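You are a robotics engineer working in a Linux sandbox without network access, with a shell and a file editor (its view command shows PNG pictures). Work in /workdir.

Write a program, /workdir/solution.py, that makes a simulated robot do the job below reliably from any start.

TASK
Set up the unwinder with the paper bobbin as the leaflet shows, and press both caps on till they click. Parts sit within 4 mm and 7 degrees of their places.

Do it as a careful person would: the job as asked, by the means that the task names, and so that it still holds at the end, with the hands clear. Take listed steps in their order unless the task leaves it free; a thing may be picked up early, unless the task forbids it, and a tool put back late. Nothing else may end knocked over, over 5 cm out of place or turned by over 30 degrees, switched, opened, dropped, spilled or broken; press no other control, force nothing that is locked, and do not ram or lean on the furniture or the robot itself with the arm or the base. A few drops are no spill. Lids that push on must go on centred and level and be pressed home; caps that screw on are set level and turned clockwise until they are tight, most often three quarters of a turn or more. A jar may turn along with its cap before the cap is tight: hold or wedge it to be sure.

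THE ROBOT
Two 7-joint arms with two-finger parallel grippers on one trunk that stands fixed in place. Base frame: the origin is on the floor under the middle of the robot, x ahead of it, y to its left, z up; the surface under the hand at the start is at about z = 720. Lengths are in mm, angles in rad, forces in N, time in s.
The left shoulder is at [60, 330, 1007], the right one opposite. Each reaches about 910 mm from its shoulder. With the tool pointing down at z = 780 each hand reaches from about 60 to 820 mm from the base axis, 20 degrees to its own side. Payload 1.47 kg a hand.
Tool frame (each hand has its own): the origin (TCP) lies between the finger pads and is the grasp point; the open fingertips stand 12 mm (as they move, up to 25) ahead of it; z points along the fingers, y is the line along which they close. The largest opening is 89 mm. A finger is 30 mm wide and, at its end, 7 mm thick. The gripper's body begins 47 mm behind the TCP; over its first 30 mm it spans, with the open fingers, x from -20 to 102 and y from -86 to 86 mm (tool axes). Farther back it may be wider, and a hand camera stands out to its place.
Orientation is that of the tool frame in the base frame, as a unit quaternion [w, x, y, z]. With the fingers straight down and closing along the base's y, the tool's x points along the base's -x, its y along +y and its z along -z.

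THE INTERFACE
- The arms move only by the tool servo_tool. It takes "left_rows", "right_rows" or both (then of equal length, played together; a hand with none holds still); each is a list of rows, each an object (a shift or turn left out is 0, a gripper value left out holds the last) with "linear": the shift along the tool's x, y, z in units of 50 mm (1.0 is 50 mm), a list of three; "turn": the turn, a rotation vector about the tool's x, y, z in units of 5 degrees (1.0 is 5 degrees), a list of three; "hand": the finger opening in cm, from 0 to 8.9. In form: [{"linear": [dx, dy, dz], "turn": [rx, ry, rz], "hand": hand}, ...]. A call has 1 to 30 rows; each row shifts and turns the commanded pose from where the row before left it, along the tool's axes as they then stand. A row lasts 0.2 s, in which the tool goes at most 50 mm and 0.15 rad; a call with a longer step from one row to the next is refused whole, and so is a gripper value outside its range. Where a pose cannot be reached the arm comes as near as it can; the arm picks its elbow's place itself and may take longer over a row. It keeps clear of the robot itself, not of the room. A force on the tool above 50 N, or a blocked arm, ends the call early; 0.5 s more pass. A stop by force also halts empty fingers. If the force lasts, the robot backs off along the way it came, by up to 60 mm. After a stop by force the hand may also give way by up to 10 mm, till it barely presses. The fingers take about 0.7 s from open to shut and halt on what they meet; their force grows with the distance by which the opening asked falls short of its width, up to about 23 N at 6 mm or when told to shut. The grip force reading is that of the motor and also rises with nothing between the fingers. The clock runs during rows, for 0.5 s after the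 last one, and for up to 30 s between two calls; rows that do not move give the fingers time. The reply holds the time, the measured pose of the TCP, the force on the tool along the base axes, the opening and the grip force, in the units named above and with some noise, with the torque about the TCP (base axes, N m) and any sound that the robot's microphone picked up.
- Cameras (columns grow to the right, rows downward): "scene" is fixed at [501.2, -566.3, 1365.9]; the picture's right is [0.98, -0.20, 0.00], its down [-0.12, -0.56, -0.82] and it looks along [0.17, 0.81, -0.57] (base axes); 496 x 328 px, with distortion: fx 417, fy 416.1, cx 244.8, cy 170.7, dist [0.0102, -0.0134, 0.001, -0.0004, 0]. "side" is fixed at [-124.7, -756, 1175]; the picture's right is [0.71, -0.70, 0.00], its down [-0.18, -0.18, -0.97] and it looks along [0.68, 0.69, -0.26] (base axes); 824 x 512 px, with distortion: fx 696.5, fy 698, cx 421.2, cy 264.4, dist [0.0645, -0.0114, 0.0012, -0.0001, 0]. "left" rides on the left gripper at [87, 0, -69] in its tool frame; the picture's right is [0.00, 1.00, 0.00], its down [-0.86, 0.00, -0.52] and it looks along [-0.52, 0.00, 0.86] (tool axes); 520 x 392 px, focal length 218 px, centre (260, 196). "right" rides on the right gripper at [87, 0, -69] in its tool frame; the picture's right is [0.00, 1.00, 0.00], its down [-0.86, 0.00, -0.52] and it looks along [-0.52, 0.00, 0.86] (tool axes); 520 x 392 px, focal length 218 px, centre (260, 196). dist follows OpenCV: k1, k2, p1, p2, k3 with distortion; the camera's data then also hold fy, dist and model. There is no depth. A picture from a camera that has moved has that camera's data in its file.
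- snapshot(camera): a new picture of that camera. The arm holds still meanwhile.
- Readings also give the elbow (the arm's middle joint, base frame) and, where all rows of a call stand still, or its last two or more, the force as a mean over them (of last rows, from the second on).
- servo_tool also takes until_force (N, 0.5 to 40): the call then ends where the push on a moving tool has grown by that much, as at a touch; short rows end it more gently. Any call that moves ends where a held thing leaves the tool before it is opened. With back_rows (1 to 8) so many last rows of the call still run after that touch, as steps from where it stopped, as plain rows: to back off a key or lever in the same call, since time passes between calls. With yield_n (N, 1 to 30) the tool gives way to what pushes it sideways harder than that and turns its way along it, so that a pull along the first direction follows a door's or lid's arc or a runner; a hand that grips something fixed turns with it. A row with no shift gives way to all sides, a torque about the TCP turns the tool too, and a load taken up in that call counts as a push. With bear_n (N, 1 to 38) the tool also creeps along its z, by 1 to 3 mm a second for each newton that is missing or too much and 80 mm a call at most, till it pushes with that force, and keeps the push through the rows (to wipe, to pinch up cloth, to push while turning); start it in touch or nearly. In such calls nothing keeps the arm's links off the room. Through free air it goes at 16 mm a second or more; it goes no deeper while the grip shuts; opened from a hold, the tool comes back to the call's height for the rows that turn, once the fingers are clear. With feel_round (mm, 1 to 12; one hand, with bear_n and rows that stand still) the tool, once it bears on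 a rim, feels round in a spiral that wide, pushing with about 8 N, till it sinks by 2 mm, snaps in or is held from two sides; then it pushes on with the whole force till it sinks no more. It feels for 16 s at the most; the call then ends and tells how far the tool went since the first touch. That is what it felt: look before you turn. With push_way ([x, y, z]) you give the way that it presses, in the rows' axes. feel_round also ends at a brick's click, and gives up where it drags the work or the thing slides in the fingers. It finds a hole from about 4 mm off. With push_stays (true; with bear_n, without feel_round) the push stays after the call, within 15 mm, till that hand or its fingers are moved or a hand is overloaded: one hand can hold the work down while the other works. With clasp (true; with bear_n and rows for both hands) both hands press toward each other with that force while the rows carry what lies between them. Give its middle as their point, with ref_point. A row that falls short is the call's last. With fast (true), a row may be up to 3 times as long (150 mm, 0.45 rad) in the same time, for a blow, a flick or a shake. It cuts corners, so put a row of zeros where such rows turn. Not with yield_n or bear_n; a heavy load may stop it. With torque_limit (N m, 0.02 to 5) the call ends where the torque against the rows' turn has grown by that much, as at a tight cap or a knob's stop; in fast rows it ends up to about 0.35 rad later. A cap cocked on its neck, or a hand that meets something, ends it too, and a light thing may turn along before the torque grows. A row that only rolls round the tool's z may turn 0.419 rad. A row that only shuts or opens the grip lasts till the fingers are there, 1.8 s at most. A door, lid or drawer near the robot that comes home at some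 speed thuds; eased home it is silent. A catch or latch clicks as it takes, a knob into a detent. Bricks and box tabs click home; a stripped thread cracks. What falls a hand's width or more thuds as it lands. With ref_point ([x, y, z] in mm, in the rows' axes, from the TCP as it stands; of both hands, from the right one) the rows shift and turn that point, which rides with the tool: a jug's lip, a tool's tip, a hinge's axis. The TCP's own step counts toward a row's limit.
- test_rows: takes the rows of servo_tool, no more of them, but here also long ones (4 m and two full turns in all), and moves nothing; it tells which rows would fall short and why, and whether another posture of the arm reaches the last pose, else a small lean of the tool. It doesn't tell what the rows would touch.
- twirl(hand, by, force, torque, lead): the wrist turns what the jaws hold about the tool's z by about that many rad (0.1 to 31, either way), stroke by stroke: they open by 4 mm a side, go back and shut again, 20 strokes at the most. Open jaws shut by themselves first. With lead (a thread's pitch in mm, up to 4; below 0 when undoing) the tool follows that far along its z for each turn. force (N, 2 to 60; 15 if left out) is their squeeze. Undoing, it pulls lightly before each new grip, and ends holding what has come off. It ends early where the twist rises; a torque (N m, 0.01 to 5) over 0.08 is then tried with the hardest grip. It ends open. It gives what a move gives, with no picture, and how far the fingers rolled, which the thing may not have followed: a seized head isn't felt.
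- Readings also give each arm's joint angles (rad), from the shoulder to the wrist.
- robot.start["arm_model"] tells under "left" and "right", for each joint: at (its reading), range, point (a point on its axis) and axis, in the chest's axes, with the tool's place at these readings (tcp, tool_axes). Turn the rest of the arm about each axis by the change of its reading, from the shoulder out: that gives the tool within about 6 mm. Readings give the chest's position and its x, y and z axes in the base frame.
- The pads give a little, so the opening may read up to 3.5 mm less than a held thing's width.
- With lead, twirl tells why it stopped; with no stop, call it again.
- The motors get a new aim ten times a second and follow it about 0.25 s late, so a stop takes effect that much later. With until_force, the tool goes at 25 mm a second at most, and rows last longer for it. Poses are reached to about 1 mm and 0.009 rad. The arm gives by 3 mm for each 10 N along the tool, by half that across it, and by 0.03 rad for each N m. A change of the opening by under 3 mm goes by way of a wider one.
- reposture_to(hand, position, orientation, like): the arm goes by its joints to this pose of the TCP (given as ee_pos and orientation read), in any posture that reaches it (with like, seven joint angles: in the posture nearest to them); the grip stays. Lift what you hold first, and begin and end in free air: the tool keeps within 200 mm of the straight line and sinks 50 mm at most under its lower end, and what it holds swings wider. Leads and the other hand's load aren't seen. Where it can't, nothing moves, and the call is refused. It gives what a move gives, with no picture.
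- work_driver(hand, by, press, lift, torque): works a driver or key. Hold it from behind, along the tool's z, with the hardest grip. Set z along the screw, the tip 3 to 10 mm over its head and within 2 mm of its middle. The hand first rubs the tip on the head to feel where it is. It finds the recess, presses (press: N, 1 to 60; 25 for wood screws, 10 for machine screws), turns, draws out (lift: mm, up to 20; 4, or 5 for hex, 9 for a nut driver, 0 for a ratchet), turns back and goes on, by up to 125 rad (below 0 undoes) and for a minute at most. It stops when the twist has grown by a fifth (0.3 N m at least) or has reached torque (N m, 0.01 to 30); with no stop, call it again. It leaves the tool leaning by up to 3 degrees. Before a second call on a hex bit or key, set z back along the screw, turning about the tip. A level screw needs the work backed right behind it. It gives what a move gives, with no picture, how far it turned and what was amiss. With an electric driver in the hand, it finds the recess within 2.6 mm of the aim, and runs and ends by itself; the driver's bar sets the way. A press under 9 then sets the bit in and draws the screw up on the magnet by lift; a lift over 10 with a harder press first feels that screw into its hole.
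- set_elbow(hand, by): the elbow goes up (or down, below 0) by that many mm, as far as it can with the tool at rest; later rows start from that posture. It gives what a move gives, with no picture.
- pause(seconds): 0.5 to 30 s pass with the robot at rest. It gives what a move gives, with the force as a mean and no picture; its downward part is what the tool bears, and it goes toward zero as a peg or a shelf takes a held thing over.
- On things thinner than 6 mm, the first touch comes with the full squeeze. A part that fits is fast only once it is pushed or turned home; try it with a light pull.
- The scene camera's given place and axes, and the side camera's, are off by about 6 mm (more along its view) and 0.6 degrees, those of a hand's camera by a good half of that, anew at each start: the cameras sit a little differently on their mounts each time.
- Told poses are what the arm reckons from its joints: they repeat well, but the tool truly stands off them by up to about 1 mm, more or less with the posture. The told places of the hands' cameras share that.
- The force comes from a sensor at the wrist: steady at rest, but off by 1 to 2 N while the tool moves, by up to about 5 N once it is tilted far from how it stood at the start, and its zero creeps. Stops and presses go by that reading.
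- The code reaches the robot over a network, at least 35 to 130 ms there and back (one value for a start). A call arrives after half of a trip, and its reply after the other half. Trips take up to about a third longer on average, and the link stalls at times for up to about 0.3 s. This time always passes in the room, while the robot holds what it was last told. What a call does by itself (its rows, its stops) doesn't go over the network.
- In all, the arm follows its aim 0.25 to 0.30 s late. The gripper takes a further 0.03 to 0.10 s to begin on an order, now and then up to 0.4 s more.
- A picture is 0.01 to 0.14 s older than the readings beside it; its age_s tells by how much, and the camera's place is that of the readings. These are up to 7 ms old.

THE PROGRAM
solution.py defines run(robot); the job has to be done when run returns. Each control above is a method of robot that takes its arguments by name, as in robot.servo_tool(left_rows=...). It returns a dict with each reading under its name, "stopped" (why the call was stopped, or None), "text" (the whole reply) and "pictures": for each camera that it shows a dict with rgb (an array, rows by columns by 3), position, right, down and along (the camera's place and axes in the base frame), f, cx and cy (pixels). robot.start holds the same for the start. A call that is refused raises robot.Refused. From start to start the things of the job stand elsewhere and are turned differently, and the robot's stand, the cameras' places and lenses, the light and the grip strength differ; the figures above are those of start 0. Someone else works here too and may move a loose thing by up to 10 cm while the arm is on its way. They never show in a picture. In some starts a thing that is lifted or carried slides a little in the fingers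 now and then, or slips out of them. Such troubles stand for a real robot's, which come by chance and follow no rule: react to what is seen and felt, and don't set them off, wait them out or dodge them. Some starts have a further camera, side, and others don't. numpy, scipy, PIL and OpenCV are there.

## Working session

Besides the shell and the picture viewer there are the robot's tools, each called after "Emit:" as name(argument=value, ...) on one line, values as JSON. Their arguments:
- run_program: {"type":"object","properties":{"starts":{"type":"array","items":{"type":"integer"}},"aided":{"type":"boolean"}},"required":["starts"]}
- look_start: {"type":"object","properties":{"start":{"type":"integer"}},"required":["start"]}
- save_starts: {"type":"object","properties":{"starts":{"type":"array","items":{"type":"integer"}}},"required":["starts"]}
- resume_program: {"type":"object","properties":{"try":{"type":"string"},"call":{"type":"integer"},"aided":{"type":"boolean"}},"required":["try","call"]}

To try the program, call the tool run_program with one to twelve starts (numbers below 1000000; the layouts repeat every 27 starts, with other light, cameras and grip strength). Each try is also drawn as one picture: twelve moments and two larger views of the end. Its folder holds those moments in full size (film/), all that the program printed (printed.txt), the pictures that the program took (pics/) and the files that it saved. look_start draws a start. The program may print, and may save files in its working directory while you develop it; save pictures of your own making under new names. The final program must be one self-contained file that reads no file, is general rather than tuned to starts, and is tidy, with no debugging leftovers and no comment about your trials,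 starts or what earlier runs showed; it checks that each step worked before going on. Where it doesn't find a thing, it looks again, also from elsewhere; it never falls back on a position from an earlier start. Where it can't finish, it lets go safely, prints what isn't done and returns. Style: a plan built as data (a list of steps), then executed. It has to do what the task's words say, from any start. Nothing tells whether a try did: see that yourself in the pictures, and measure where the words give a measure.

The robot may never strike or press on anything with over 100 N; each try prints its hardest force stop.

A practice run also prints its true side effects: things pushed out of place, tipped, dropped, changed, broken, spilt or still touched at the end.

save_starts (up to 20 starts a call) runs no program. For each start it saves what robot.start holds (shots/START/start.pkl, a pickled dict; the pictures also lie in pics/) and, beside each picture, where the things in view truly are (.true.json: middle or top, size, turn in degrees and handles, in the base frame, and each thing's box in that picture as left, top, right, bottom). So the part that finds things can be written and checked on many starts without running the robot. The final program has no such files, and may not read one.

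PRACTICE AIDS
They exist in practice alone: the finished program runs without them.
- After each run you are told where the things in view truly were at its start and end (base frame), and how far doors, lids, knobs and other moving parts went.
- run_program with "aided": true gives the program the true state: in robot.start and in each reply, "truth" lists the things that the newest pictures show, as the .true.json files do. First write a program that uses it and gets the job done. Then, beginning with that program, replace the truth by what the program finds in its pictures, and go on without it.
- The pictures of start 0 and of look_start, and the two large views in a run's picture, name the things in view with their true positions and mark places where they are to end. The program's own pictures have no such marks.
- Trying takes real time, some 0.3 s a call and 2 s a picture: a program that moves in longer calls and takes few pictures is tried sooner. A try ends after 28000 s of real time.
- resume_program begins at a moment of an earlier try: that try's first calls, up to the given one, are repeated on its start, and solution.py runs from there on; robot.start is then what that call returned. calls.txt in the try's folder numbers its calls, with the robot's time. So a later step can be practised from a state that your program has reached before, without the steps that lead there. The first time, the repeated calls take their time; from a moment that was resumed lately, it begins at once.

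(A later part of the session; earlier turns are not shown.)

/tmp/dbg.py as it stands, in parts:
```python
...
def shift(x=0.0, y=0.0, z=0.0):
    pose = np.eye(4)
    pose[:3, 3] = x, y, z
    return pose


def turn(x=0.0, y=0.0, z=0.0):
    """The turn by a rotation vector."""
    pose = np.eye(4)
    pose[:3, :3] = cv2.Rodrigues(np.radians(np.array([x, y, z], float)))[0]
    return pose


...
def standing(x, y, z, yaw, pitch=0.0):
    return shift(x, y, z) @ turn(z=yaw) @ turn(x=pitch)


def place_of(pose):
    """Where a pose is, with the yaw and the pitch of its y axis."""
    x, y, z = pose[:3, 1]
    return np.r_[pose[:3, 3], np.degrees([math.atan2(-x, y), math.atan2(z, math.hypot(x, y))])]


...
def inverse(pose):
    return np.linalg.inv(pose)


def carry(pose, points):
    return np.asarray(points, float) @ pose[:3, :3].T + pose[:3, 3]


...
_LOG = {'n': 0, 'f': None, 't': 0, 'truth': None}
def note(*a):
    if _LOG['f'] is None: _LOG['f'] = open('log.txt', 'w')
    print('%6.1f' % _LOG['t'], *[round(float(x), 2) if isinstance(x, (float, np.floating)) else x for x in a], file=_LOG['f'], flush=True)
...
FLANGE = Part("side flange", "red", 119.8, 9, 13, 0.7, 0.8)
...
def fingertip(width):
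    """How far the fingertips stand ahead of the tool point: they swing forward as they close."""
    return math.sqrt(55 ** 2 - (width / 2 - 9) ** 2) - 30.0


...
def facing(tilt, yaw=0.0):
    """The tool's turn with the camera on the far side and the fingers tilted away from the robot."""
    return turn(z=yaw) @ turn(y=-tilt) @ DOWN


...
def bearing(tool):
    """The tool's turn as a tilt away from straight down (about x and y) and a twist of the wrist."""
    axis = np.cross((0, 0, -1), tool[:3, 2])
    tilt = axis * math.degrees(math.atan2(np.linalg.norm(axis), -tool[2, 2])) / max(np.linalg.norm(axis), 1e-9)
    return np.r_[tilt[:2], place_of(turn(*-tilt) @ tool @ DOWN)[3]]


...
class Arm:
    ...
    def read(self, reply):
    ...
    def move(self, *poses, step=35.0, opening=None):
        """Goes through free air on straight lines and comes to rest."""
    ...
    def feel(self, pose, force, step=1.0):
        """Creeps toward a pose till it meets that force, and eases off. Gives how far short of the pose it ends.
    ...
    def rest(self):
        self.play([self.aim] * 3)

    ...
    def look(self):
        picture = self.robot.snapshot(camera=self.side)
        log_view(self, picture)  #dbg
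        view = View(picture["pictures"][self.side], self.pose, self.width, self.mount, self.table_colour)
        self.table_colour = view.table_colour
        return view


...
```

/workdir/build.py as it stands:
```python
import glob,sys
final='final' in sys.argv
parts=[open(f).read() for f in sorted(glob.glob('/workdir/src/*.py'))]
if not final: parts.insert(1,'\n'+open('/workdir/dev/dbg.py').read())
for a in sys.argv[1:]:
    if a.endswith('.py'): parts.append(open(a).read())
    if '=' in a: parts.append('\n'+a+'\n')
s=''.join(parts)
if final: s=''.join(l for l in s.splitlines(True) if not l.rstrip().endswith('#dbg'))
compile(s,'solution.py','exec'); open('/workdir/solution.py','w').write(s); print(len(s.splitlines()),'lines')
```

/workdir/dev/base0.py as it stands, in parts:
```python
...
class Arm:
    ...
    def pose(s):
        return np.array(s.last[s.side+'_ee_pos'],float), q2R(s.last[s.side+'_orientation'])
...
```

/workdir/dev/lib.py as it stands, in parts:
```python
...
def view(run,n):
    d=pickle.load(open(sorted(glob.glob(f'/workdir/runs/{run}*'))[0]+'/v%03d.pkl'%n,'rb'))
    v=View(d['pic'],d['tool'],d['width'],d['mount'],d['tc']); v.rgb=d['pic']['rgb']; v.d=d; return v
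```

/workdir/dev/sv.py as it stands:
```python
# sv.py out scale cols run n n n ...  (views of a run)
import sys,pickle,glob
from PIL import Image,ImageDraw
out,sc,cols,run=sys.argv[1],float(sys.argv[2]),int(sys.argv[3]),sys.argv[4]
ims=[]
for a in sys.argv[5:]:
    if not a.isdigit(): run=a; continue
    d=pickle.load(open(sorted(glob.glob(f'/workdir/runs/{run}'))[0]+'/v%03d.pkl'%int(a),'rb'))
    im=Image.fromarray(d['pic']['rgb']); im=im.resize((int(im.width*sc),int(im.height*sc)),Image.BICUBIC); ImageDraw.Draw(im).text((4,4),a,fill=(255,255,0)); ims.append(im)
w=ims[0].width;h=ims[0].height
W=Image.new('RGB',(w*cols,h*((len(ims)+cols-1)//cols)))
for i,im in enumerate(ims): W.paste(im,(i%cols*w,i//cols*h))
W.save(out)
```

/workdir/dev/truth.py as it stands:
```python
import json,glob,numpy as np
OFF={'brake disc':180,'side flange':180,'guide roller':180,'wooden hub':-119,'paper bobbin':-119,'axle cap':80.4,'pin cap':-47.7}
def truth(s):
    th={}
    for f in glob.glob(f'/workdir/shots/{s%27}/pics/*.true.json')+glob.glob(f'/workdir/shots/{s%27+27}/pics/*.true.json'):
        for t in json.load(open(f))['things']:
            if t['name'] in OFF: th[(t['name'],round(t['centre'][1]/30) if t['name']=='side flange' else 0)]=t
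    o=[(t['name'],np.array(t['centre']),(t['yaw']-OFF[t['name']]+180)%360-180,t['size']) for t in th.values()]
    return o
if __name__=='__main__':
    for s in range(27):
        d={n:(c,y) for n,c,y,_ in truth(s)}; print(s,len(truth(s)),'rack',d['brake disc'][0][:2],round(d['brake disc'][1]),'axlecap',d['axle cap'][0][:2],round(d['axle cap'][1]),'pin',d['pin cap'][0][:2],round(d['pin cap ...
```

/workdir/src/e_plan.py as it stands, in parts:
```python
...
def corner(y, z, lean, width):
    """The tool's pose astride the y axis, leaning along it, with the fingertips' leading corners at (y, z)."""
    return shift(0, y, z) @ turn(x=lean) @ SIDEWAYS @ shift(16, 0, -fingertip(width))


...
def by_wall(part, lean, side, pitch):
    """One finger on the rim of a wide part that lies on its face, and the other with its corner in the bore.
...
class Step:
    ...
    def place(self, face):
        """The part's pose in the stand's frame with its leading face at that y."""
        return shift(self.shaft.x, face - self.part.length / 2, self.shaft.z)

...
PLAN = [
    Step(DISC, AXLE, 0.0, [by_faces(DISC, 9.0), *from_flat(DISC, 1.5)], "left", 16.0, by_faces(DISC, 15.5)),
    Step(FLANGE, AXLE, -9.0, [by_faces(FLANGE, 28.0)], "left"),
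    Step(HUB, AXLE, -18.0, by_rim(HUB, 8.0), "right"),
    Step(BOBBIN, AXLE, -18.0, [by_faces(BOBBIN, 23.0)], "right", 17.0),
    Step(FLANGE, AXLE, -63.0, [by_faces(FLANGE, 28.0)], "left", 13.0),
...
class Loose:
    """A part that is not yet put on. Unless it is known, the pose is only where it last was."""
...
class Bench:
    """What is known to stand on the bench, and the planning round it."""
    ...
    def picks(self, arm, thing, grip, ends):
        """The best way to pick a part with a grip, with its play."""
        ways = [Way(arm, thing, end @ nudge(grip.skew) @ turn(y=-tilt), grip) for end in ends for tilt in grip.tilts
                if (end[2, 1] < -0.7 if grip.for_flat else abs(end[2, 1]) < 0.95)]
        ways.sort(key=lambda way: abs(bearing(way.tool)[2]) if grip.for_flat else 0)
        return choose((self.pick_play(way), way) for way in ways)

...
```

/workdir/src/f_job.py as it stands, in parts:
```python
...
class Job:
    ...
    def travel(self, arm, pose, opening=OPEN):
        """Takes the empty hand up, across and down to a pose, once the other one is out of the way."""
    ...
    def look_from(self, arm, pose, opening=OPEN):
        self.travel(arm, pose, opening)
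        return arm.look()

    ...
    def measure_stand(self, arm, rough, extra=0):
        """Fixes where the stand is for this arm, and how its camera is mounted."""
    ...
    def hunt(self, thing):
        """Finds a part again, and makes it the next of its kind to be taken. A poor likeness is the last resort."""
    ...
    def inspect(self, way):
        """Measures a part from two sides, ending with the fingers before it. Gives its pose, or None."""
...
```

```bash
cd /workdir; W=250 dev/lg 042 | head -70; cat /tmp/svy.txt | wc -l; grep '!!' /tmp/svy.txt
```

```text
 399.4 stand left [705.9  56.4 721.    0.1] [-3.4  1.4 -5.4] 0.62
 415.1 stand right [704.9  55.9 720.    0.1] [-0.8  1.3 -1.2] 0.64
 420.4   cand axle cap [ 662.2 -308.   742.8   -1.9] 0.81
 420.4   cand pin cap [ 596.3 -305.   738.3   -6.1] 0.75
 420.4   cand wooden hub [ 616.6 -213.3  745.7  -22.1] 0.2
 428.8   cand guide roller [608.6 206.  739.9  23.8] 0.56
 428.8   cand guide roller [873.6 116.5 739.9   8.9] 0.3
 428.8   cand side flange [762.  211.4 787.7 -31. ] 0.27
 428.8   cand guide roller [879.4  79.1 739.9   8.8] 0.24
 428.8   cand side flange [774.9 154.  787.7   7.9] 0.22
 428.8   cand guide roller [890.6  53.2 739.9 -18.4] 0.21
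 437.5 hover side flange left [  3.5 -24.8   7.9] 25 [764.6 124.4 787.7   9.3   0. ] [-10.3 -29.7   0. ] [-0.  -0.   1.3] 0.14 true [ 18.7  18.9 -57.7] [0 0 0] [ 0.   0.  52.8] 25
 457.4 examine side flange 4 [780.4 145.5 732.2 -79.8  90. ] 0.79 true [-0.4 -2.2 -0.5] 175 
 474.4 spots -30 16 4
 480.3 spots 240 27 4
 486.7 hover side flange left [ -7.7 -44.3  -9.8] 0.0 [780.7 146.6 730.  -30.2  84.4] [ 0.2  1.1 -2.2] [-4.7  0.1 -3. ] 0.66 true [-0.7 -0.1  0.6] [0 0 0] [ 33.7 -27.8   4.2] 0
 494.6 gripped 52.0 54.43 [ 0.4 -0.  -4.3]
 498.2 route 8.13 52.76
 503.4 in hand [-0.1  0.   0.2] [ 0.3 -0.  -0. ] 0.0 true [  89.9 -250.2  -75.4]
 510.1 down [-0.2 -0.2 -5.4] [-0.4 -1.  -0.2]
 536.2 examine side flange 4 [ 689.7  395.   779.9 -179.5    0. ] 0.0 true [-88.2 249.8 -49.9] 175 
 541.5   cand side flange (([781. , 145.4, 730.7, -45.2,  86.4]), 0.87) (([754.2, 174. , 767. ,  74.1,  42.7]), 0.37)
 561.6 examine side flange 3 [780.7 145.8 730.1 -31.2  85.9] 0.62 true [-0.7 -0.1 -0.2] 175 
 573.1 spots -30 16 4
 577.4 spots 240 27 4
 584.8 hover side flange left [ -3.7 -42.9   0.2] 0.0 [780.8 146.5 730.3 -27.4  84.3] [0.1 0.7 0.3] [-1.6  0.  -0.5] 0.66 true [-0.7 -0.4  0.4] [0 0 0] [ 33.7 -27.8   4.2] 0
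 591.0 TROUBLE the fingers met something on their way to it
 613.5 examine side flange 3 [780.8 146.1 730.4 -31.5  85.9] 0.63 true [-0.4 -0.4 -0.7] 175 
 626.1 spots -30 16 4
 632.2 spots 240 27 4
 639.9 hover side flange left [ -3.9 -42.9  -0. ] 0.0 [780.8 146.6 730.7 -22.7  84.9] [-0.   0.5  0.3] [-0.7  0.  -1.1] 0.71 true [-0.8 -0.7 -0.4] [0 0 0] [ 33.7 -27.8   4.2] 0
 647.8 gripped 51.2 54.43 [ 0.8  0.3 -1.2]
 651.3 route 8.02 52.76
 656.6 in hand [-0.1  0.   0.9] [21.  -0.   0.1] 0.0 true [  89.8 -252.8  -74.4]
 663.5 down [-0.6  0.4 -5.8] [-0.1 -0.5  0.4]
 689.4 examine side flange 4 [ 692.1  396.7  779.9 -178.9   -0. ] 0.0 true [-82.9 254.4 -49.9] 175 
 694.7   cand side flange (([780.9, 143.4, 731.3, -52.9,  86.2]), 0.91) (([762.2, 178.8, 767.8, -21.5,  54. ]), 0.35)
 715.7 examine side flange 3 [780.3 143.6 730.8 -42.   86.1] 0.62 true [-0.3 -0.8 -0.5] 175 
 728.1 spots -30 15 4
 734.0 spots 240 26 4
 741.7 hover side flange left [  3.9 -41.9   9. ] 0.0 [779.9 144.5 730.7 -29.2  85.5] [-0.3  0.9 -0.1] [-1.  -0.   0.4] 0.7 true [ 0.1 -0.8  0.4] [0 0 0] [ 33.7 -27.8   4.2] 0
 749.4 gripped 52.0 54.43 [-0.1  0.5 -0.3]
 753.0 route 6.24 52.76
 758.7 in hand [0.9 0.  0.8] [0.3 0.  0. ] 0.0 true [  90.3 -252.5  -75. ]
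 765.5 down [ 0.  -0.1 -5.4] [-0.2 -0.4  0.1]
 791.7 examine side flange 4 [689.3 396.9 779.9 179.4   0. ] 0.0 true [-93.2 251.9 -49.9] 175 
 797.0   cand side flange (([781.3, 143. , 731. , -44.9,  86.6]), 0.86) (([756.3, 179.1, 778.7,  61. ,  23.9]), 0.37)
 818.6 examine side flange 3 [780.2 144.2 730.6 -34.1  85.6] 0.6 true [ 0.  -0.6  0.2] 175 
 829.9 spots -30 17 2
 834.9 spots 240 26 2
 844.1 spots -300 54 2
 853.1 spots -30 15 2
 856.7 spots 240 26 2
 862.1 hover side flange left [-24.3 -19.3 -43. ] 0.0 [779.8 143.8 732.4 -44.3  90. ] [-0.4 -0.4  1.8] [ 4.4 -0.  -0.8] 0.74 true [ 0.  -2.4 -0.3] [0 0 0] [ 33.7 -28.4  -1.2] 0
 869.8 gripped 52.0 54.43 [-0.   0.3 -0.1]
 873.3 route 0.12 52.8
 879.0 in hand [-1.7 -0.  -7. ] [20.4 -0.   0.1] 0.0 true [-90.8  19.6 252. ]
 885.4 down [-1.   0.3 -5.9] [-0.1  0.1  0.7]
 912.9 examine side flange 4 [699.7 385.8 724.5  -1.4  90. ] 0.0 true [-216.8    5.5 -133.7] 175 
 918.4   cand side flange (([781. , 142.9, 731.1, -51.1,  86.3]), 0.87) (([756.6, 178.2, 777.2,  61.2,  24.5]), 0.36)
 938.8 examine side flange 3 [780.4 143.9 730.2 -33.3  85.9] 0.62 true [-0.4 -0.2 -0.1] 175 
 969.7 examine side flange 3 [780.4 144.4 730.4 -31.7  85.2] 0.63 true [ 0.4 -0.4  0.4] 175 
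 980.4   cand side flange (([780.6, 144.6, 730. , -30. ,  84.7]), 0.9) (([753.4, 119.7, 766.2, 102.8,  47.4]), 0.2) (([670.6,  38.9, 783.9,  -0. ,  -0. ]), 0.02)
1000.6 examine side flange 3 [780.2 143.8 730.4 -35.7  86.5] 0.6 true [-0.3 -0.4  0.1] 175 
1011.7   cand side flange (([781.3, 143.7, 731.8, -55.9,  86.3]), 0.88) (([749.1, 191.8, 780. ,  64.6,  22.7]), 0.3) (([692. , -72.6, 766. , 105. ,  50. ]), 0.0)
1040.4 examine side flange 4 [780.6 144.1 730.1 -32.   84.5] 0.69 true [ 0.3 -0.1  0.5] 175 
1052.0   cand side flange (([781. , 143.2, 731.8, -51.9,  86.2]), 0.88) (([757. , 177.4, 776.1,  61.8,  24.9]), 0.41)
1076.1 examine side flange 4 [780.2 144.2 730.5 -33.1  84.8] 0.66 true [ 0.2 -0.5  0.2] 175 
1092.1   cand side flange (([ 635.9, -290. ,  783.9,    7.6,   -0. ]), 0.03) (([ 671.1, -256.1,  780.6,  -77.2,   26.7]), 0.01)
1097.0   cand side flange (([651.3,  59.2, 783.9,  87.7,  -0. ]), 0.04) (([643.1, 232.2, 764.6,  43.4,  62.5]), 0.0) (([652.9, 171.8, 783.9, -86.2,  -0. ]), 0.0)
97
017_start100 hub 0.00/0.32 !! | bob 0.74/0.08 | axl 0.73/0.15 | pin 0.80/0.00 | dis 0.71/0.06 | fla 0.62/0.14 | rol 0.90/0.20
017_start104 hub 0.30/0.14 !! | bob 0.75/0.07 | axl 0.70/0.03 | pin 0.62/0.00 | dis 0.72/0.07 | fla 0.68/0.12 | rol 0.88/0.25
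017_start105 hub 0.00/0.35 !! | bob 0.76/0.08 | axl 0.77/0.08 | pin 0.80/0.00 | dis 0.73/0.15 | fla 0.62/0.09 | rol 0.85/0.23
017_start106 hub 0.00/0.37 !! | bob 0.64/0.17 | axl 0.66/0.14 | pin 0.68/0.00 | dis 0.76/0.08 | fla 0.70/0.15 | rol 0.88/0.37
017_start107 hub 0.00/0.38 !! | bob 0.88/0.08 | axl 0.76/0.12 | pin 0.83/0.02 | dis 0.63/0.09 | fla 0.35/0.15 | rol 0.88/0.19
018_start104 hub 0.26/0.13 !! | bob 0.76/0.07 | axl 0.68/0.03 | pin 0.62/0.00 | dis 0.69/0.06 | fla 0.65/0.15 | rol 0.86/0.27
018_start106 hub 0.00/0.35 !! | bob 0.60/0.16 | axl 0.72/0.11 | pin 0.72/0.00 | dis 0.76/0.06 | fla 0.66/0.18 | rol 0.86/0.39
018_start112 hub 0.00/0.46 !! | bob 0.52/0.10 | axl 0.79/0.03 | pin 0.79/0.00 | dis 0.71/0.11 | fla 0.54/0.21 | rol 0.76/0.27
018_start118 hub 0.30/0.19 !! | bob 0.64/0.05 | axl 0.66/0.12 | pin 0.82/0.00 | dis 0.63/0.08 | fla 0.61/0.11 | rol 0.90/0.24
020_start200 hub 0.00/0.17 !! | bob 0.86/0.06 | axl 0.67/0.05 | pin 0.56/0.00 | dis 0.75/0.11 | fla 0.76/0.23 | rol 0.90/0.34
020_start201 hub 0.00/0.21 !! | bob 0.68/0.23 | axl 0.80/0.10 | pin 0.73/0.06 | dis 0.75/0.10 | fla 0.67/0.15 | rol 0.90/0.23
020_start211 hub 0.00/0.37 !! | bob 0.42/0.08 | axl 0.71/0.08 | pin 0.73/0.00 | dis 0.73/0.08 | fla 0.72/0.19 | rol 0.73/0.25
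024_start126 hub 0.57/0.16 | bob 0.73/0.17 | axl 0.72/0.24 | pin 0.48/0.15 | dis 0.66/0.31 | fla 0.60/0.14 | rol 0.00/0.35 !!
024_start127 hub 0.00/0.34 !! | bob 0.71/0.10 | axl 0.65/0.08 | pin 0.79/0.00 | dis 0.69/0.06 | fla 0.54/0.19 | rol 0.87/0.15
026_start128 hub 0.00/0.48 !! | bob 0.85/0.05 | axl 0.79/0.08 | pin 0.83/0.02 | dis 0.70/0.04 | fla 0.57/0.13 | rol 0.71/0.19
026_start129 hub 0.30/0.20 !! | bob 0.83/0.06 | axl 0.75/0.05 | pin 0.81/0.00 | dis 0.72/0.13 | fla 0.68/0.16 | rol 0.89/0.10
026_start132 hub 0.00/0.46 !! | bob 0.79/0.09 | axl 0.76/0.09 | pin 0.68/0.00 | dis 0.74/0.04 | fla 0.54/0.12 | rol 0.83/0.20
027_start132 hub 0.00/0.49 !! | bob 0.77/0.08 | axl 0.73/0.09 | pin 0.72/0.00 | dis 0.74/0.03 | fla 0.58/0.14 | rol 0.87/0.24
028_start215 hub 0.37/0.22 | bob 0.56/0.06 | axl 0.69/0.07 | pin 0.81/0.03 | dis 0.68/0.08 | fla 0.00/0.25 !! | rol 0.84/0.22
028_start217 hub 0.57/0.08 | bob 0.58/0.26 | axl 0.74/0.04 | pin 0.53/0.00 | dis 0.78/0.04 | fla 0.00/0.22 !! | rol 0.71/0.17
028_start218 hub 0.00/0.34 !! | bob 0.53/0.09 | axl 0.75/0.05 | pin 0.73/0.00 | dis 0.75/0.05 | fla 0.71/0.12 | rol 0.88/0.32
028_start223 hub 0.00/0.38 !! | bob 0.79/0.07 | axl 0.75/0.04 | pin 0.73/0.00 | dis 0.61/0.12 | fla 0.60/0.13 | rol 0.84/0.22
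029_start226 hub 0.27/0.20 !! | bob 0.83/0.05 | axl 0.58/0.08 | pin 0.77/0.00 | dis 0.67/0.07 | fla 0.55/0.19 | rol 0.90/0.29
029_start229 hub 0.26/0.08 !! | bob 0.58/0.08 | axl 0.59/0.04 | pin 0.61/0.00 | dis 0.62/0.08 | fla 0.55/0.15 | rol 0.56/0.04
029_start230 hub 0.32/0.25 !! | bob 0.85/0.20 | axl 0.77/0.12 | pin 0.43/0.05 | dis 0.65/0.07 | fla 0.54/0.13 | rol 0.88/0.20
036_start263 hub 0.00/0.42 !! | bob 0.84/0.09 | axl 0.82/0.03 | pin 0.79/0.02 | dis 0.70/0.12 | fla 0.57/0.16 | rol 0.89/0.19
036_start265 hub 0.00/0.31 !! | bob 0.64/0.09 | axl 0.80/0.08 | pin 0.84/0.06 | dis 0.61/0.09 | fla 0.56/0.09 | rol 0.64/0.13
036_start267 hub 0.00/0.38 !! | bob 0.89/0.06 | axl 0.81/0.06 | pin 0.83/0.01 | dis 0.65/0.09 | fla 0.63/0.14 | rol 0.85/0.24
036_start269 hub 0.00/0.33 !! | bob 0.74/0.05 | axl 0.60/0.04 | pin 0.79/0.02 | dis 0.45/0.13 | fla 0.69/0.17 | rol 0.89/0.18
036_start271 hub 0.31/0.16 | bob 0.85/0.14 | axl 0.68/0.05 | pin 0.56/0.00 | dis 0.69/0.10 | fla 0.00/0.39 !! | rol 0.87/0.27
```

```bash
cd /workdir && cat > dev/x6.py <<'EOF'

def tell(arm, tag):
    arm.look()
    t = _LOG['truth'] or []
    t = t['things'] if isinstance(t, dict) else t
    c = [x for x in t if x['name'] == 'side flange' and abs(x['centre'][1] - 42) > 3]
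    note('  ##', tag, _LOG['n'], 'tcp', arm.pose[:3, 3], 'w', arm.width, 'F', arm.force, [(x['centre'], x['tilt']) for x in c])

def run(robot):
    try: test(robot)
    except Exception as e:
        import traceback; traceback.print_exc()

def test(robot):
    job = Job(robot); job.busy = arm = job.left
    for y in (200,):
        overview = job.look_from(arm, shift(550, y, 1060) @ facing(28))
        job.measure_stand(arm, standing(705, 56, 720, 0))
    b = job.bench = Bench(arm.stand, 540); arm.linkage.wall = 540
    b.mounted = PLAN[:4]; job.right.stand = arm.stand
    thing = Loose(FLANGE, standing(780, 146, 730, 0, 90)); b.loose = [thing]
    for side, press, roll, shut in VARIANTS:
        thing.known = False; job.hunt(thing)
        grip = by_wall(FLANGE, 45, side, 0)
        play, way = b.picks(arm, thing, grip, thing.ends)
        if way is None: note('no way', side); continue
        expected, seen = thing.pose, job.inspect(way)
        note('VARIANT', side, press, roll, shut, bearing(way.tool), place_of(expected), place_of(seen))
        tool = way.tool
        if roll:
            tip = carry(tool, (-16, -side * 27 * np.sign(tool[:3, 1] @ way.place[:3, 0]), fingertip(54)))
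            ax = np.cross(way.place[:3, 0] * side, (0, 0, -1)) * roll
            tool = shift(*way.place[:3, 3]) @ turn(*ax) @ shift(*-way.place[:3, 3]) @ tool
        arm.move(tool @ shift(z=-45))
        arm.move(shift(z=14) @ tool, step=8)
        short = arm.feel(shift(z=-press) @ tool, 3, 1)
        arm.rest()
        note('  down', (arm.pose - tool)[:3, 3], (arm.aim - tool)[:3, 3])
        tell(arm, 'down')
        arm.grip(shut); arm.rest(); tell(arm, 'shut')
        low = arm.aim
        try:
            arm.move(shift(z=5) @ low, step=2); tell(arm, 'up5')
            arm.move(shift(z=20) @ low, step=4); tell(arm, 'up20')
            arm.feel(low, 3, 2)
        except Lost: note('lost')
        arm.grip(60.3)
        arm.move(shift(z=15) @ arm.aim, tool @ shift(z=-70), step=8)
VARIANTS = [(1, 0, 0, 51.6), (-1, 0, 0, 51.6), (1, 5, 0, 51.6), (-1, 5, 0, 51.6)]
EOF
python3 build.py dev/x6.py
```

```text
1966 lines
```

Emit:
resume_program(try="runs/039_start279", call=221, aided=true)

```text
start 279: the program ran to its end; ended at 542 s after 102 calls; force stops 0; side effects: none; picture: runs/043_start279/film.png
truly, at the start (base frame, mm): brake disc middle [659.0, 229.0, 752.0], turned -156.0 degrees; side flange middle [732.0, 299.0, 787.0], turned -156.0 degrees; wooden hub middle [610.0, -226.0, 746.0], turned -120.0 degrees; paper bobbin middle [740.0, -235.0, 777.0], turned -120.0 degrees; side flange middle [760.0, 235.0, 787.0], turned -156.0 degrees; guide roller middle [608.0, 207.0, 740.0], turned -156.0 degrees; axle cap middle [662.0, -308.0, 742.0], turned 79.0 degrees; pin cap middle [598.0, -305.0, 738.0], turned -49.0 degrees; bobbin cradle middle [684.0, -263.0, 730.0], turned -92.0 degrees
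truly, at the end (base frame, mm): brake disc middle [705.0, 51.0, 825.0], turned 0.0 degrees; side flange middle [781.0, 148.0, 729.0], turned 108.0 degrees; wooden hub middle [705.0, 15.0, 825.0], turned 0.0 degrees; paper bobbin middle [705.0, 16.0, 823.0], turned 0.0 degrees; side flange middle [705.0, 42.0, 825.0], turned 0.0 degrees; guide roller middle [608.0, 208.0, 740.0], turned 24.0 degrees; axle cap middle [662.0, -308.0, 742.0], turned 76.0 degrees; pin cap middle [597.0, -305.0, 738.0], turned -47.0 degrees; flange rack middle [699.0, 249.0, 739.0], turned -66.0 degrees; leaflet middle [988.0, -42.0, 853.0], turned -81.0 degrees; bobbin cradle middle [684.0, -263.0, 730.0], turned -92.0 degrees
```

```bash
cd /workdir && W=250 dev/lg 043
```

```text
 397.6 stand left [705.7  56.5 720.8  -0. ] [-3.   1.2 -5.3] 0.63
 414.9 examine side flange 3 [780.4 146.3 730.2 -34.7  85.7] 0.64 true [-0.4 -0.2  0.3] 175 
 428.3 hover side flange left [ -6.5 -42.5  -3.2] 0.0 [780.6 146.5 730.2 -34.2  84.9] [0.3 0.2 0. ] [-0.7  0.  -0.4] 0.67 true [-0.6 -0.3  0.5] [0 0 0] [ 33.7 -27.8   4.2] 0
 428.3 VARIANT 1 0 0 51.6 [ -6.5 -42.5  -3.2] [780.4 146.3 730.2 -34.7  85.7] [780.6 146.5 730.2 -34.2  84.9]
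 436.9   down [-0.5 -0.1  0.5] [0. 0. 0.]
 436.9   ## down 11 tcp [779.6 181.8 756.3] w 60.8 F [-1.3  0.3  0.3] [([780.0, 146.0, 730.0], 175)]
 439.1   ## shut 12 tcp [779.6 181.6 756.3] w 51.5 F [-1.5  0.   0.6] [([780.0, 147.0, 729.0], 175)]
 440.8   ## up5 13 tcp [779.5 181.9 760.3] w 51.5 F [-1.3  0.2  0.3] [([780.0, 147.0, 729.0], 175)]
 442.6   ## up20 14 tcp [779.5 182.  775.2] w 51.5 F [-0.9  0.   0.4] [([780.0, 147.0, 729.0], 175)]
 466.6 examine side flange 3 [780.5 146.6 730.1 -36.3  85.7] 0.64 true [-0.1 -1.  -0.7] 175 
 466.6 no way -1
 489.4 examine side flange 3 [780.6 146.6 729.9 -34.6  85.8] 0.65 true [ 0.4 -0.9 -0.5] 175 
 503.0 hover side flange left [ -6.3 -42.5  -3.1] 0.0 [780.8 146.9 730.3 -35.9  85.5] [0.2 0.4 0.4] [-0.1  0.  -0.2] 0.71 true [ 0.3 -1.3 -0.2] [0 0 0] [ 33.7 -27.8   4.2] 0
 503.0 VARIANT 1 5 0 51.6 [ -6.3 -42.5  -3.1] [780.6 146.6 729.9 -34.6  85.8] [780.8 146.9 730.3 -35.9  85.5]
 512.1   down [-0.5 -0.   0.3] [-0.5 -0.   0.2]
 512.1   ## down 23 tcp [779.8 182.1 755.9] w 60.0 F [-1.2  0.1  0.2] [([781.0, 147.0, 729.0], 175)]
 514.3   ## shut 24 tcp [780.3 183.  756. ] w 52.0 F [-1.3  0.6  0. ] [([781.0, 148.0, 729.0], 175)]
 516.0   ## up5 25 tcp [779.8 182.5 761. ] w 52.0 F [-1.  -0.1  0.3] [([781.0, 148.0, 729.0], 175)]
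 517.9   ## up20 26 tcp [779.7 182.8 775.7] w 52.0 F [-1.1 -0.1 -0.4] [([781.0, 148.0, 729.0], 175)]
 541.8 examine side flange 3 [781.1 147.6 730.  -34.5  85.9] 0.63 true [-0.1 -0.9 -0.4] 175 
 541.8 no way -1
```

```bash
cd /workdir && python3 - <<'EOF'
exec(open('/workdir/dev/lib.py').read())
ims=[]
for n in (23,24,25,26):
    v=view('043',n)
    ims.append(cv2.resize(v.rgb[130:330,140:380],None,fx=3.2,fy=3.2,interpolation=cv2.INTER_CUBIC))
Image.fromarray(np.vstack([np.hstack(ims[:2]),np.hstack(ims[2:])])).save('m1.png')
print(v.d['truth'])
EOF
dev/lg 043 503 520
```

```text
[{'name': 'side flange', 'centre': [781.0, 148.0, 729.0], 'size': [118.0, 118.0, 9.0], 'yaw': 108.0, 'tilt': 175, 'foot_top_z': [718.0, 741.0]}, {'name': 'wooden hub', 'centre': [705.0, 15.0, 825.0], 'size': [35.0, 35.0, 45.0], 'yaw': 0.0, 'tilt': 90, 'foot_top_z': [801.0, 848.0]}, {'name': 'paper bobbin', 'centre': [705.0, 16.0, 823.0], 'size': [98.0, 98.0, 44.0], 'yaw': 0.0, 'tilt': 90, 'foot_top_z': [773.0, 874.0]}, {'name': 'side flange', 'centre': [705.0, 42.0, 825.0], 'size': [118.0, 118.0, 9.0], 'yaw': 0.0, 'tilt': 90, 'foot_top_z': [761.0, 888.0]}, {'name': 'guide roller', 'centre': [608.0, 208.0, 740.0], 'size': [24.0, 24.0, 62.0], 'yaw': 24.0, 'tilt': 90, 'foot_top_z': [728.0, 752.0]}, {'name': 'axle cap', 'centre': [662.0, -308.0, 742.0], 'size': [29.0, 29.0, 18.0], 'yaw': 76.0, 'tilt': 90, 'foot_top_z': [728.0, 757.0]}, {'name': 'pin cap', 'centre': [597.0, -305.0, 738.0], 'size': [20.0, 20.0, 16.0], 'yaw': -47.0, 'tilt': 90, 'foot_top_z': [728.0, 748.0]}, {'name': 'flange rack', 'centre': [700.0, 248.0, 739.0], 'size': [130.0, 260.0, 38.0], 'yaw': -66.0, 'tilt': 0, 'foot_top_z': [720.0, 758.0]}, {'name': 'leaflet', 'centre': [988.0, -42.0, 853.0], 'size': [420.0, 193.0, 265.0], 'yaw':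 -81.0, 'tilt': 0, 'foot_top_z': [720.0, 985.0]}, {'name': 'bobbin cradle', 'centre': [684.0, -263.0, 730.0], 'size': [150.0, 240.0, 20.0], 'yaw': -92.0, 'tilt': 0, 'foot_top_z': [720.0, 740.0]}]
 503.0    . l [732.8 189.1 807. ] F [-1.   0.1  0.4] w 60.0  
 503.0    view 22
 503.0 hover side flange left [ -6.3 -42.5  -3.1] 0.0 [780.8 146.9 730.3 -35.9  85.5] [0.2 0.4 0.4] [-0.1  0.  -0.2] 0.71 true [ 0.3 -1.3 -0.2] [0 0 0] [ 33.7 -27.8   4.2
 503.0 VARIANT 1 5 0 51.6 [ -6.3 -42.5  -3.1] [780.6 146.6 729.9 -34.6  85.8] [780.8 146.9 730.3 -35.9  85.5]
 504.9    . l [749.8 186.6 788. ] F [-0.9  0.1  0.4] w 60.0  
 506.9    . l [780.  182.1 769.2] F [-1.2  0.2  0.3] w 60.0  
 510.9    . l [779.8 182.1 755.8] F [-1.   0.   0.5] w 60.0 FELT e row's line, as far along as the tool got 
 512.1    . l [779.8 182.1 755.9] F [-1.2  0.1  0.2] w 60.0  
 512.1   down [-0.5 -0.   0.3] [-0.5 -0.   0.2]
 512.1    view 23
 512.1   ## down 23 tcp [779.8 182.1 755.9] w 60.0 F [-1.2  0.1  0.2] [([781.0, 147.0, 729.0], 175)]
 513.2    . l [780.2 183.  755.9] F [-1.3  0.4  0.6] w 52.0  
 514.3    . l [780.3 183.  756. ] F [-1.3  0.6  0. ] w 52.0  
 514.3    view 24
 514.3   ## shut 24 tcp [780.3 183.  756. ] w 52.0 F [-1.3  0.6  0. ] [([781.0, 148.0, 729.0], 175)]
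 516.0    . l [779.8 182.5 761. ] F [-1.  -0.1  0.3] w 52.0  
 516.0    view 25
 516.0   ## up5 25 tcp [779.8 182.5 761. ] w 52.0 F [-1.  -0.1  0.3] [([781.0, 148.0, 729.0], 175)]
 517.9    . l [779.7 182.8 775.7] F [-1.1 -0.1 -0.4] w 52.0  
 517.9    view 26
 517.9   ## up20 26 tcp [779.7 182.8 775.7] w 52.0 F [-1.1 -0.1 -0.4] [([781.0, 148.0, 729.0], 175)]
```

View /workdir/m1.png

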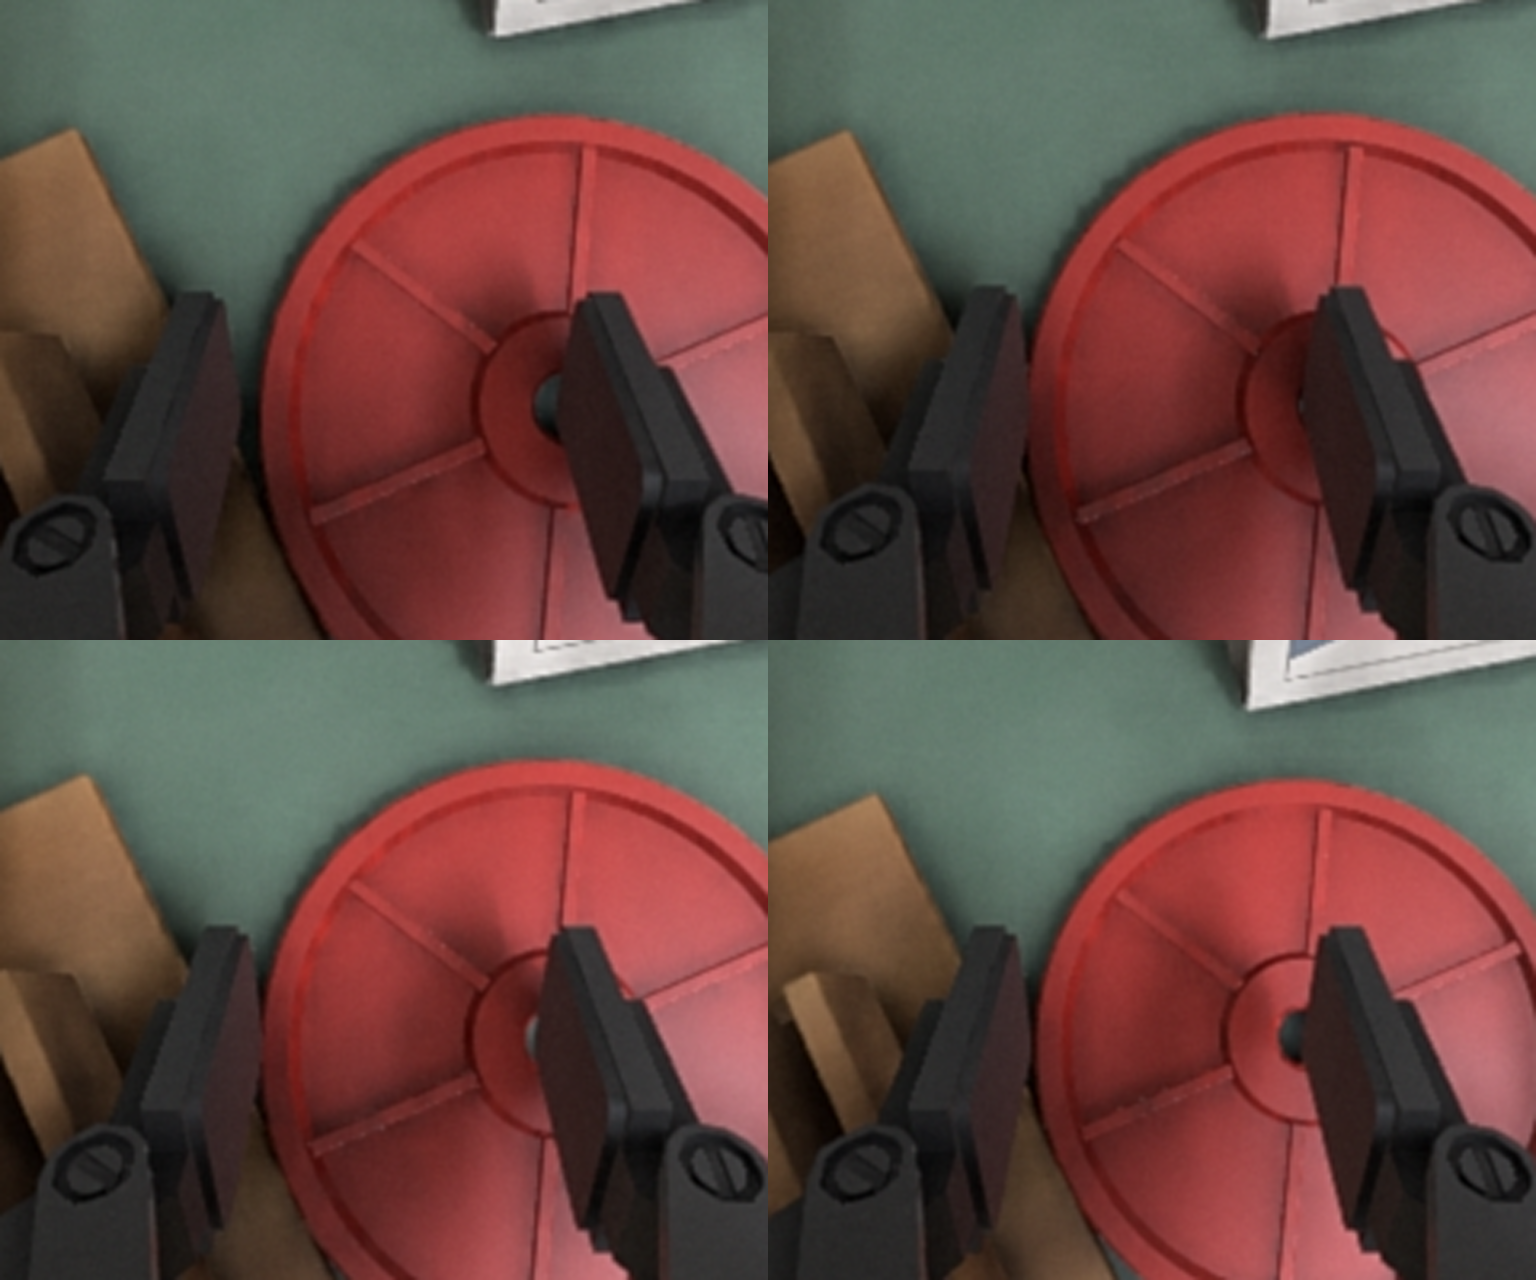

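```bash
cd /workdir && head -30 dev/x1.py dev/x2.py dev/x3.py | cut -c1-160; cat > dev/x7.py <<'EOF'

def run(robot):
    try: test(robot)
    except Exception as e:
        import traceback; traceback.print_exc()

def test(robot):
    job = Job(robot); job.busy = arm = job.left
    job.look_from(arm, shift(550, 200, 1060) @ facing(28))
    job.measure_stand(arm, standing(705, 56, 720, 0))
    b = job.bench = Bench(arm.stand, 540); arm.linkage.wall = 540
    b.mounted = PLAN[:4]; job.right.stand = arm.stand
    thing = Loose(FLANGE, standing(780, 146, 730, 0, 90)); b.loose = [thing]
    thing.known = False; job.hunt(thing)
    grip = by_wall(FLANGE, 45, 1, 0)
    play, way = b.picks(arm, thing, grip, thing.ends)
    job.travel(arm, way.tool @ shift(z=-70), 0)
    arm.grip(0)
    for x, z in ((11, -11), (30, 0), (35, 8), (35, -8), (35, 18), (35, -18), (40, 0), (0, 30), (10, 30), (-10, 30)):
        tool = way.place @ shift(x=x) @ corner(-4.5, z, 45, 0)
        arm.move(shift(z=8) @ tool, step=8)
        arm.feel(shift(z=-9) @ tool, 3, 0.5); arm.rest()
        note('probe', x, z, (inverse(way.place) @ arm.pose - inverse(way.place) @ tool)[:3, 3], arm.force)
        arm.look()
        arm.move(shift(z=8) @ tool, step=8)
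    arm.move(way.tool @ shift(z=-70))
EOF
python3 build.py dev/x7.py
```

```text
==> dev/x1.py <==

def run(robot):
    arm = Arm(robot, 'left') if 'arm_model' in robot.start else None
    start = arm.pose
    held = inverse(by_faces(FLANGE, 28).pose)
    b = Bench(shift(705.3, 255.9, 720), 735); b.mounted = PLAN[:1]
    goal = b.stand @ PLAN[1].place(AXLE.tip - BEFORE_TIP - 25) @ turn(y=-25) @ inverse(held)
    corners = b.route(arm, FLANGE, held, arm.aim, goal)
    try:
        arm.move(*corners, shift(z=15) @ goal, step=25)
    except Trouble as e: print(e)
    print(arm.pose[:3, 3], arm.width, arm.force)

==> dev/x2.py <==
exec(open('/workdir/dev/lib.py').read())
import re
def hov(run,name):
    n=0
    for l in open(glob.glob(f'/workdir/runs/{run}')[0]+'/log.txt'):
        m=re.search(r'view (\d+)',l)
        if m: n=int(m.group(1))
        m=re.search(r'hover %s \w+ \[.*?\] \S+ \[(.*?)\].*\] ([\d.]+) true'%name,l)
        if m and float(m.group(2))>0.2: return n,standing(*map(float,m.group(1).split()))
tiles=[]
for run,part,k in (('015_start3',HUB,0),('020_start204',HUB,0),('020_start210',HUB,-1),('015_start11',BOBBIN,0),('020_start210',BOBBIN,0),('020_start200',HUB,No
    n,pose=hov(run,part.name)
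    d=pickle.load(open(f'/workdir/runs/{run}/v%03d.pkl'%(10 if k is None else n+k),'rb')); v=View(d['pic'],d['tool'],d['width'],d['mount'],d['tc']); v.rgb=d['pi
    c=v.project(carry(inverse(v.camera),pose[:3,3])); r=(1.7*part.radius+10)*218/np.linalg.norm(pose[:3,3]-v.camera[:3,3]); sc=190/r
    M=np.array([[sc,0,200-sc*c[0]],[0,sc,200-sc*c[1]]]); im=cv2.warpAffine(v.rgb,M,(400,400),flags=cv2.INTER_CUBIC)
    o=Outline(v,[part.solid],part.colour,lambda x:inverse(v.camera)@pose); p,nr,_,_=o.measure(0,2); fl=v.project(carry(o.seen(0),p)); miss,st=v.edges(fl,nr,2,No
    for q,m,s in zip(fl,miss,st):
        a=s**2/(s**2+25)*np.exp(-0.5*(m/0.8)**2); cv2.circle(im,tuple((M@np.r_[q,1]).round().astype(int)),2,(0,255,0) if a>0.5 else (0,0,255) if s<5 else (255,0
    tiles.append(im)
Image.fromarray(np.vstack([np.hstack(tiles[:3]),np.hstack(tiles[3:])])).save('/workdir/m1.png')

==> dev/x3.py <==
exec(open('/workdir/dev/lib.py').read())
from multiprocessing import Pool
def one(a):
    part=PARTS[a]; out=[]
    for run,far,near,sy in (('020_start211',68,(69,70,71,72),205.7),):
        vs=[view(run,n) for n in near]
        for v in (view(run,far),vs[0]):
            tiles=[(705+x,y) for x in range(-175,245,40) for y in range(-620,-200,40)]
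            for pose,q in locate(v,part,TABLE+4,tiles,attitudes(part,90,ANY_PITCH))[:3]:
                if q<0.12: continue
                g=[x for w in vs for x in search(w,part,TABLE+4,round_about(pose),attitudes(part,90,ANY_PITCH))[:3]]
                s,qq=pin_down(vs,part,[pose,*g],[]); out.append((place_of(s).round().tolist(),round(q,2),round(qq,2)))
    return a,out
with Pool(2) as P:
    for r in P.imap(one,list(PARTS)): print(*r)
1943 lines
```

Emit:
resume_program(try="runs/039_start279", call=221, aided=true)

```text
start 279: the program ran to its end; ended at 531 s after 79 calls; force stops 0; side effects: none; picture: runs/044_start279/film.png
truly, at the start (base frame, mm): brake disc middle [659.0, 229.0, 752.0], turned -156.0 degrees; side flange middle [732.0, 299.0, 787.0], turned -156.0 degrees; wooden hub middle [610.0, -226.0, 746.0], turned -120.0 degrees; paper bobbin middle [740.0, -235.0, 777.0], turned -120.0 degrees; side flange middle [760.0, 235.0, 787.0], turned -156.0 degrees; guide roller middle [608.0, 207.0, 740.0], turned -156.0 degrees; axle cap middle [662.0, -308.0, 742.0], turned 79.0 degrees; pin cap middle [598.0, -305.0, 738.0], turned -49.0 degrees; bobbin cradle middle [684.0, -263.0, 730.0], turned -92.0 degrees
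truly, at the end (base frame, mm): side flange middle [783.0, 146.0, 729.0], turned 108.0 degrees; wooden hub middle [705.0, 15.0, 825.0], turned 0.0 degrees; paper bobbin middle [705.0, 16.0, 823.0], turned 0.0 degrees; side flange middle [705.0, 42.0, 825.0], turned 0.0 degrees; guide roller middle [608.0, 207.0, 740.0], turned 24.0 degrees; axle cap middle [662.0, -308.0, 742.0], turned 76.0 degrees; pin cap middle [597.0, -305.0, 738.0], turned -47.0 degrees; flange rack middle [700.0, 247.0, 739.0], turned -66.0 degrees; leaflet middle [988.0, -42.0, 853.0], turned -81.0 degrees; bobbin cradle middle [684.0, -263.0, 730.0], turned -92.0 degrees
```

```bash
cd /workdir && W=250 dev/lg 044; python3 dev/sv.py m1.png 0.75 4 '044*' 9 10 11 12 13 14 15 16 17 18
```

```text
 399.2 stand left [705.6  56.4 720.7   0. ] [-3.3  1.2 -5.3] 0.63
 416.6 examine side flange 3 [780.5 145.8 730.2 -35.7  85.9] 0.64 true [-0.5 -0.2 -0.2] 175 
 438.0 probe 11 -11 [-0.3  1.5 -2.3] [-1.4  0.6  0.6]
 447.6 probe 30 0 [-0.6  1.9 -0.4] [-1.  -0.2  0.1]
 457.4 probe 35 8 [-0.9  2.5 -1.9] [-1.1  0.4  0.6]
 467.3 probe 35 -8 [-0.3  1.9 -1.7] [-1.6  0.4  0.2]
 477.6 probe 35 18 [-0.6  2.4 -1.1] [-1.4  0.4  0.4]
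 487.6 probe 35 -18 [-0.2  1.6 -0.9] [-1.1  0.9  0.7]
 497.3 probe 40 0 [-0.2  2.1 -1.5] [-0.7 -0.1  0.4]
 508.2 probe 0 30 [-0.2  2.2 -1.4] [-1.2  0.   0.7]
 517.9 probe 10 30 [-1.3  2.4 -0.8] [-1.3 -0.2  0.5]
 527.7 probe -10 30 [-0.1  2.1 -2. ] [-1.1  0.2  0.6]
```

View /workdir/m1.png

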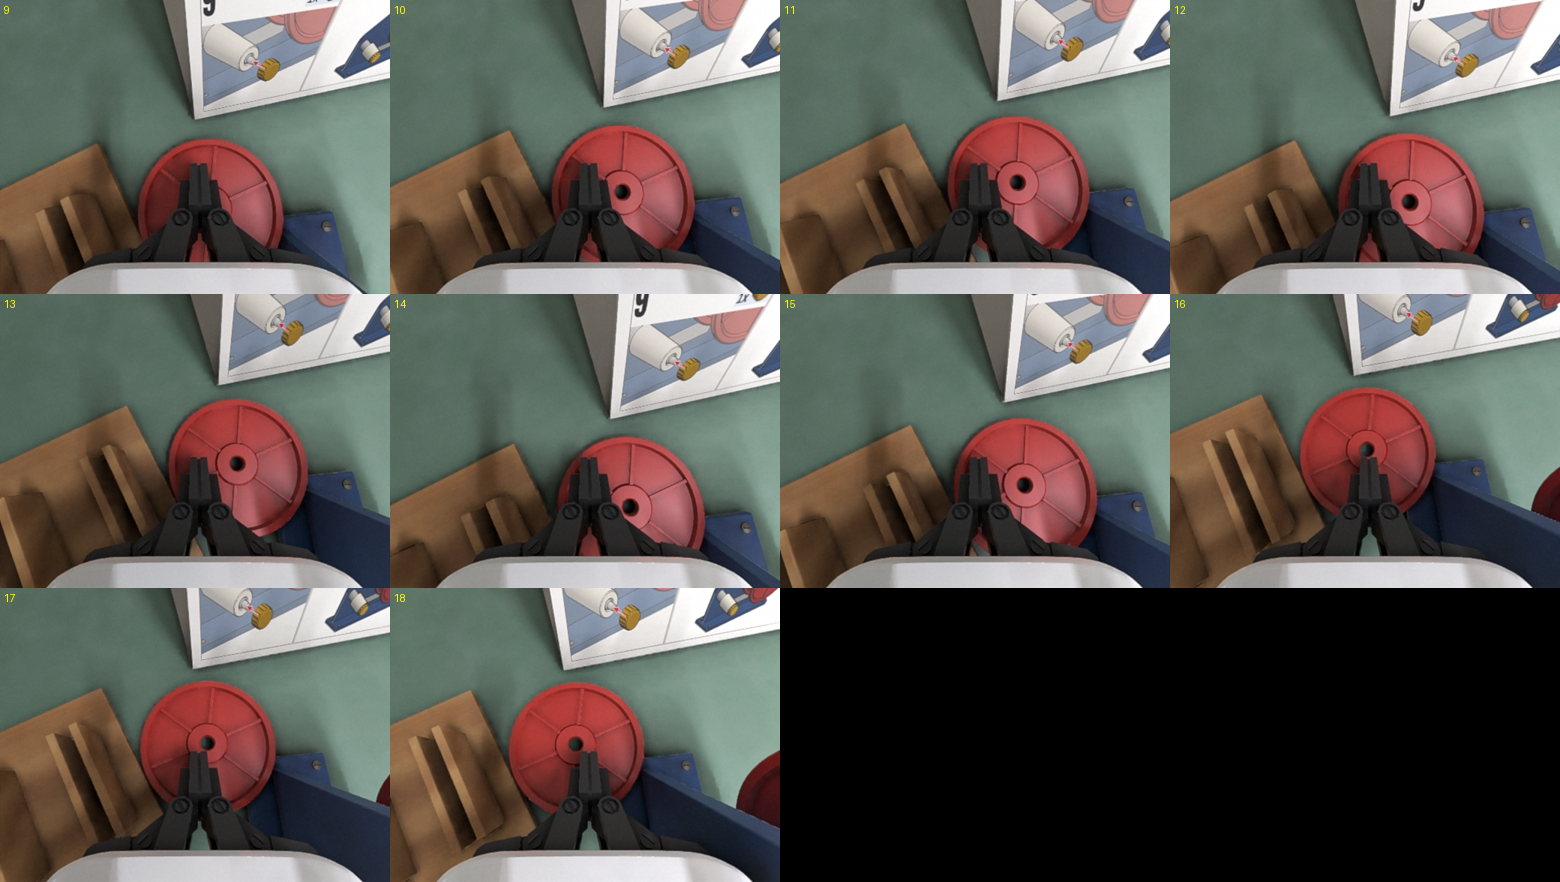

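```bash
cd /workdir && grep -l "FAIL\| OK " runs/*/printed.txt | while read f; do echo $f; sort $f | cut -c1-70; done | head -120
```

```text
runs/023_start5/printed.txt
45 0.2 2.0 OK 51.9 51.9
45 0.2 2.0 OK 51.9 51.9
45 0.2 3.5 OK 49.9 49.9
45 0.2 3.5 OK 52.5 52.5
45 0.2 99 FAIL pick
45 0.2 99 FAIL pick
45 0.27 2.0 OK 51.9 51.9
45 0.27 2.0 OK 51.9 51.9
45 0.27 3.5 OK 50.8 50.8
45 0.27 3.5 OK 52.5 52.5
45 0.27 99 FAIL pick
45 0.27 99 FAIL pick
```

```bash
cd /workdir && python3 - <<'EOF'
s=open('/workdir/dev/x6.py').read()
s=s.replace('''        short = arm.feel(shift(z=-press) @ tool, 3, 1)
        arm.rest()
''','''        arm.move(shift(z=5) @ tool, step=3)
        r0 = robot.pause(seconds=1); f0, t0 = np.array(r0['left_ft_force']), np.array(r0['left_torque'])
        for dz in np.arange(2, -press - 0.1, -1.0):
            arm.play([shift(z=dz) @ tool] * 3)
            r = robot.pause(seconds=0.6); f, t = np.array(r['left_ft_force']) - f0, np.array(r['left_torque']) - t0
            note('   dz', dz, (np.array(r['left_ee_pos']) - tool[:3, 3]), 'F', f, 'T', 1000 * t, 'at', 1000 * np.cross(f, t) / (f @ f + 0.01))
''')
s=s.replace("VARIANTS = [(1, 0, 0, 51.6), (-1, 0, 0, 51.6), (1, 5, 0, 51.6), (-1, 5, 0, 51.6)]","VARIANTS = [(1, 6, 0, 51.6), (1, 4, 0, 50.0), (1, 3, 0, 48.5)]")
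open('/workdir/dev/x8.py','w').write(s)
EOF
python3 build.py dev/x8.py
```

```text
1970 lines
```

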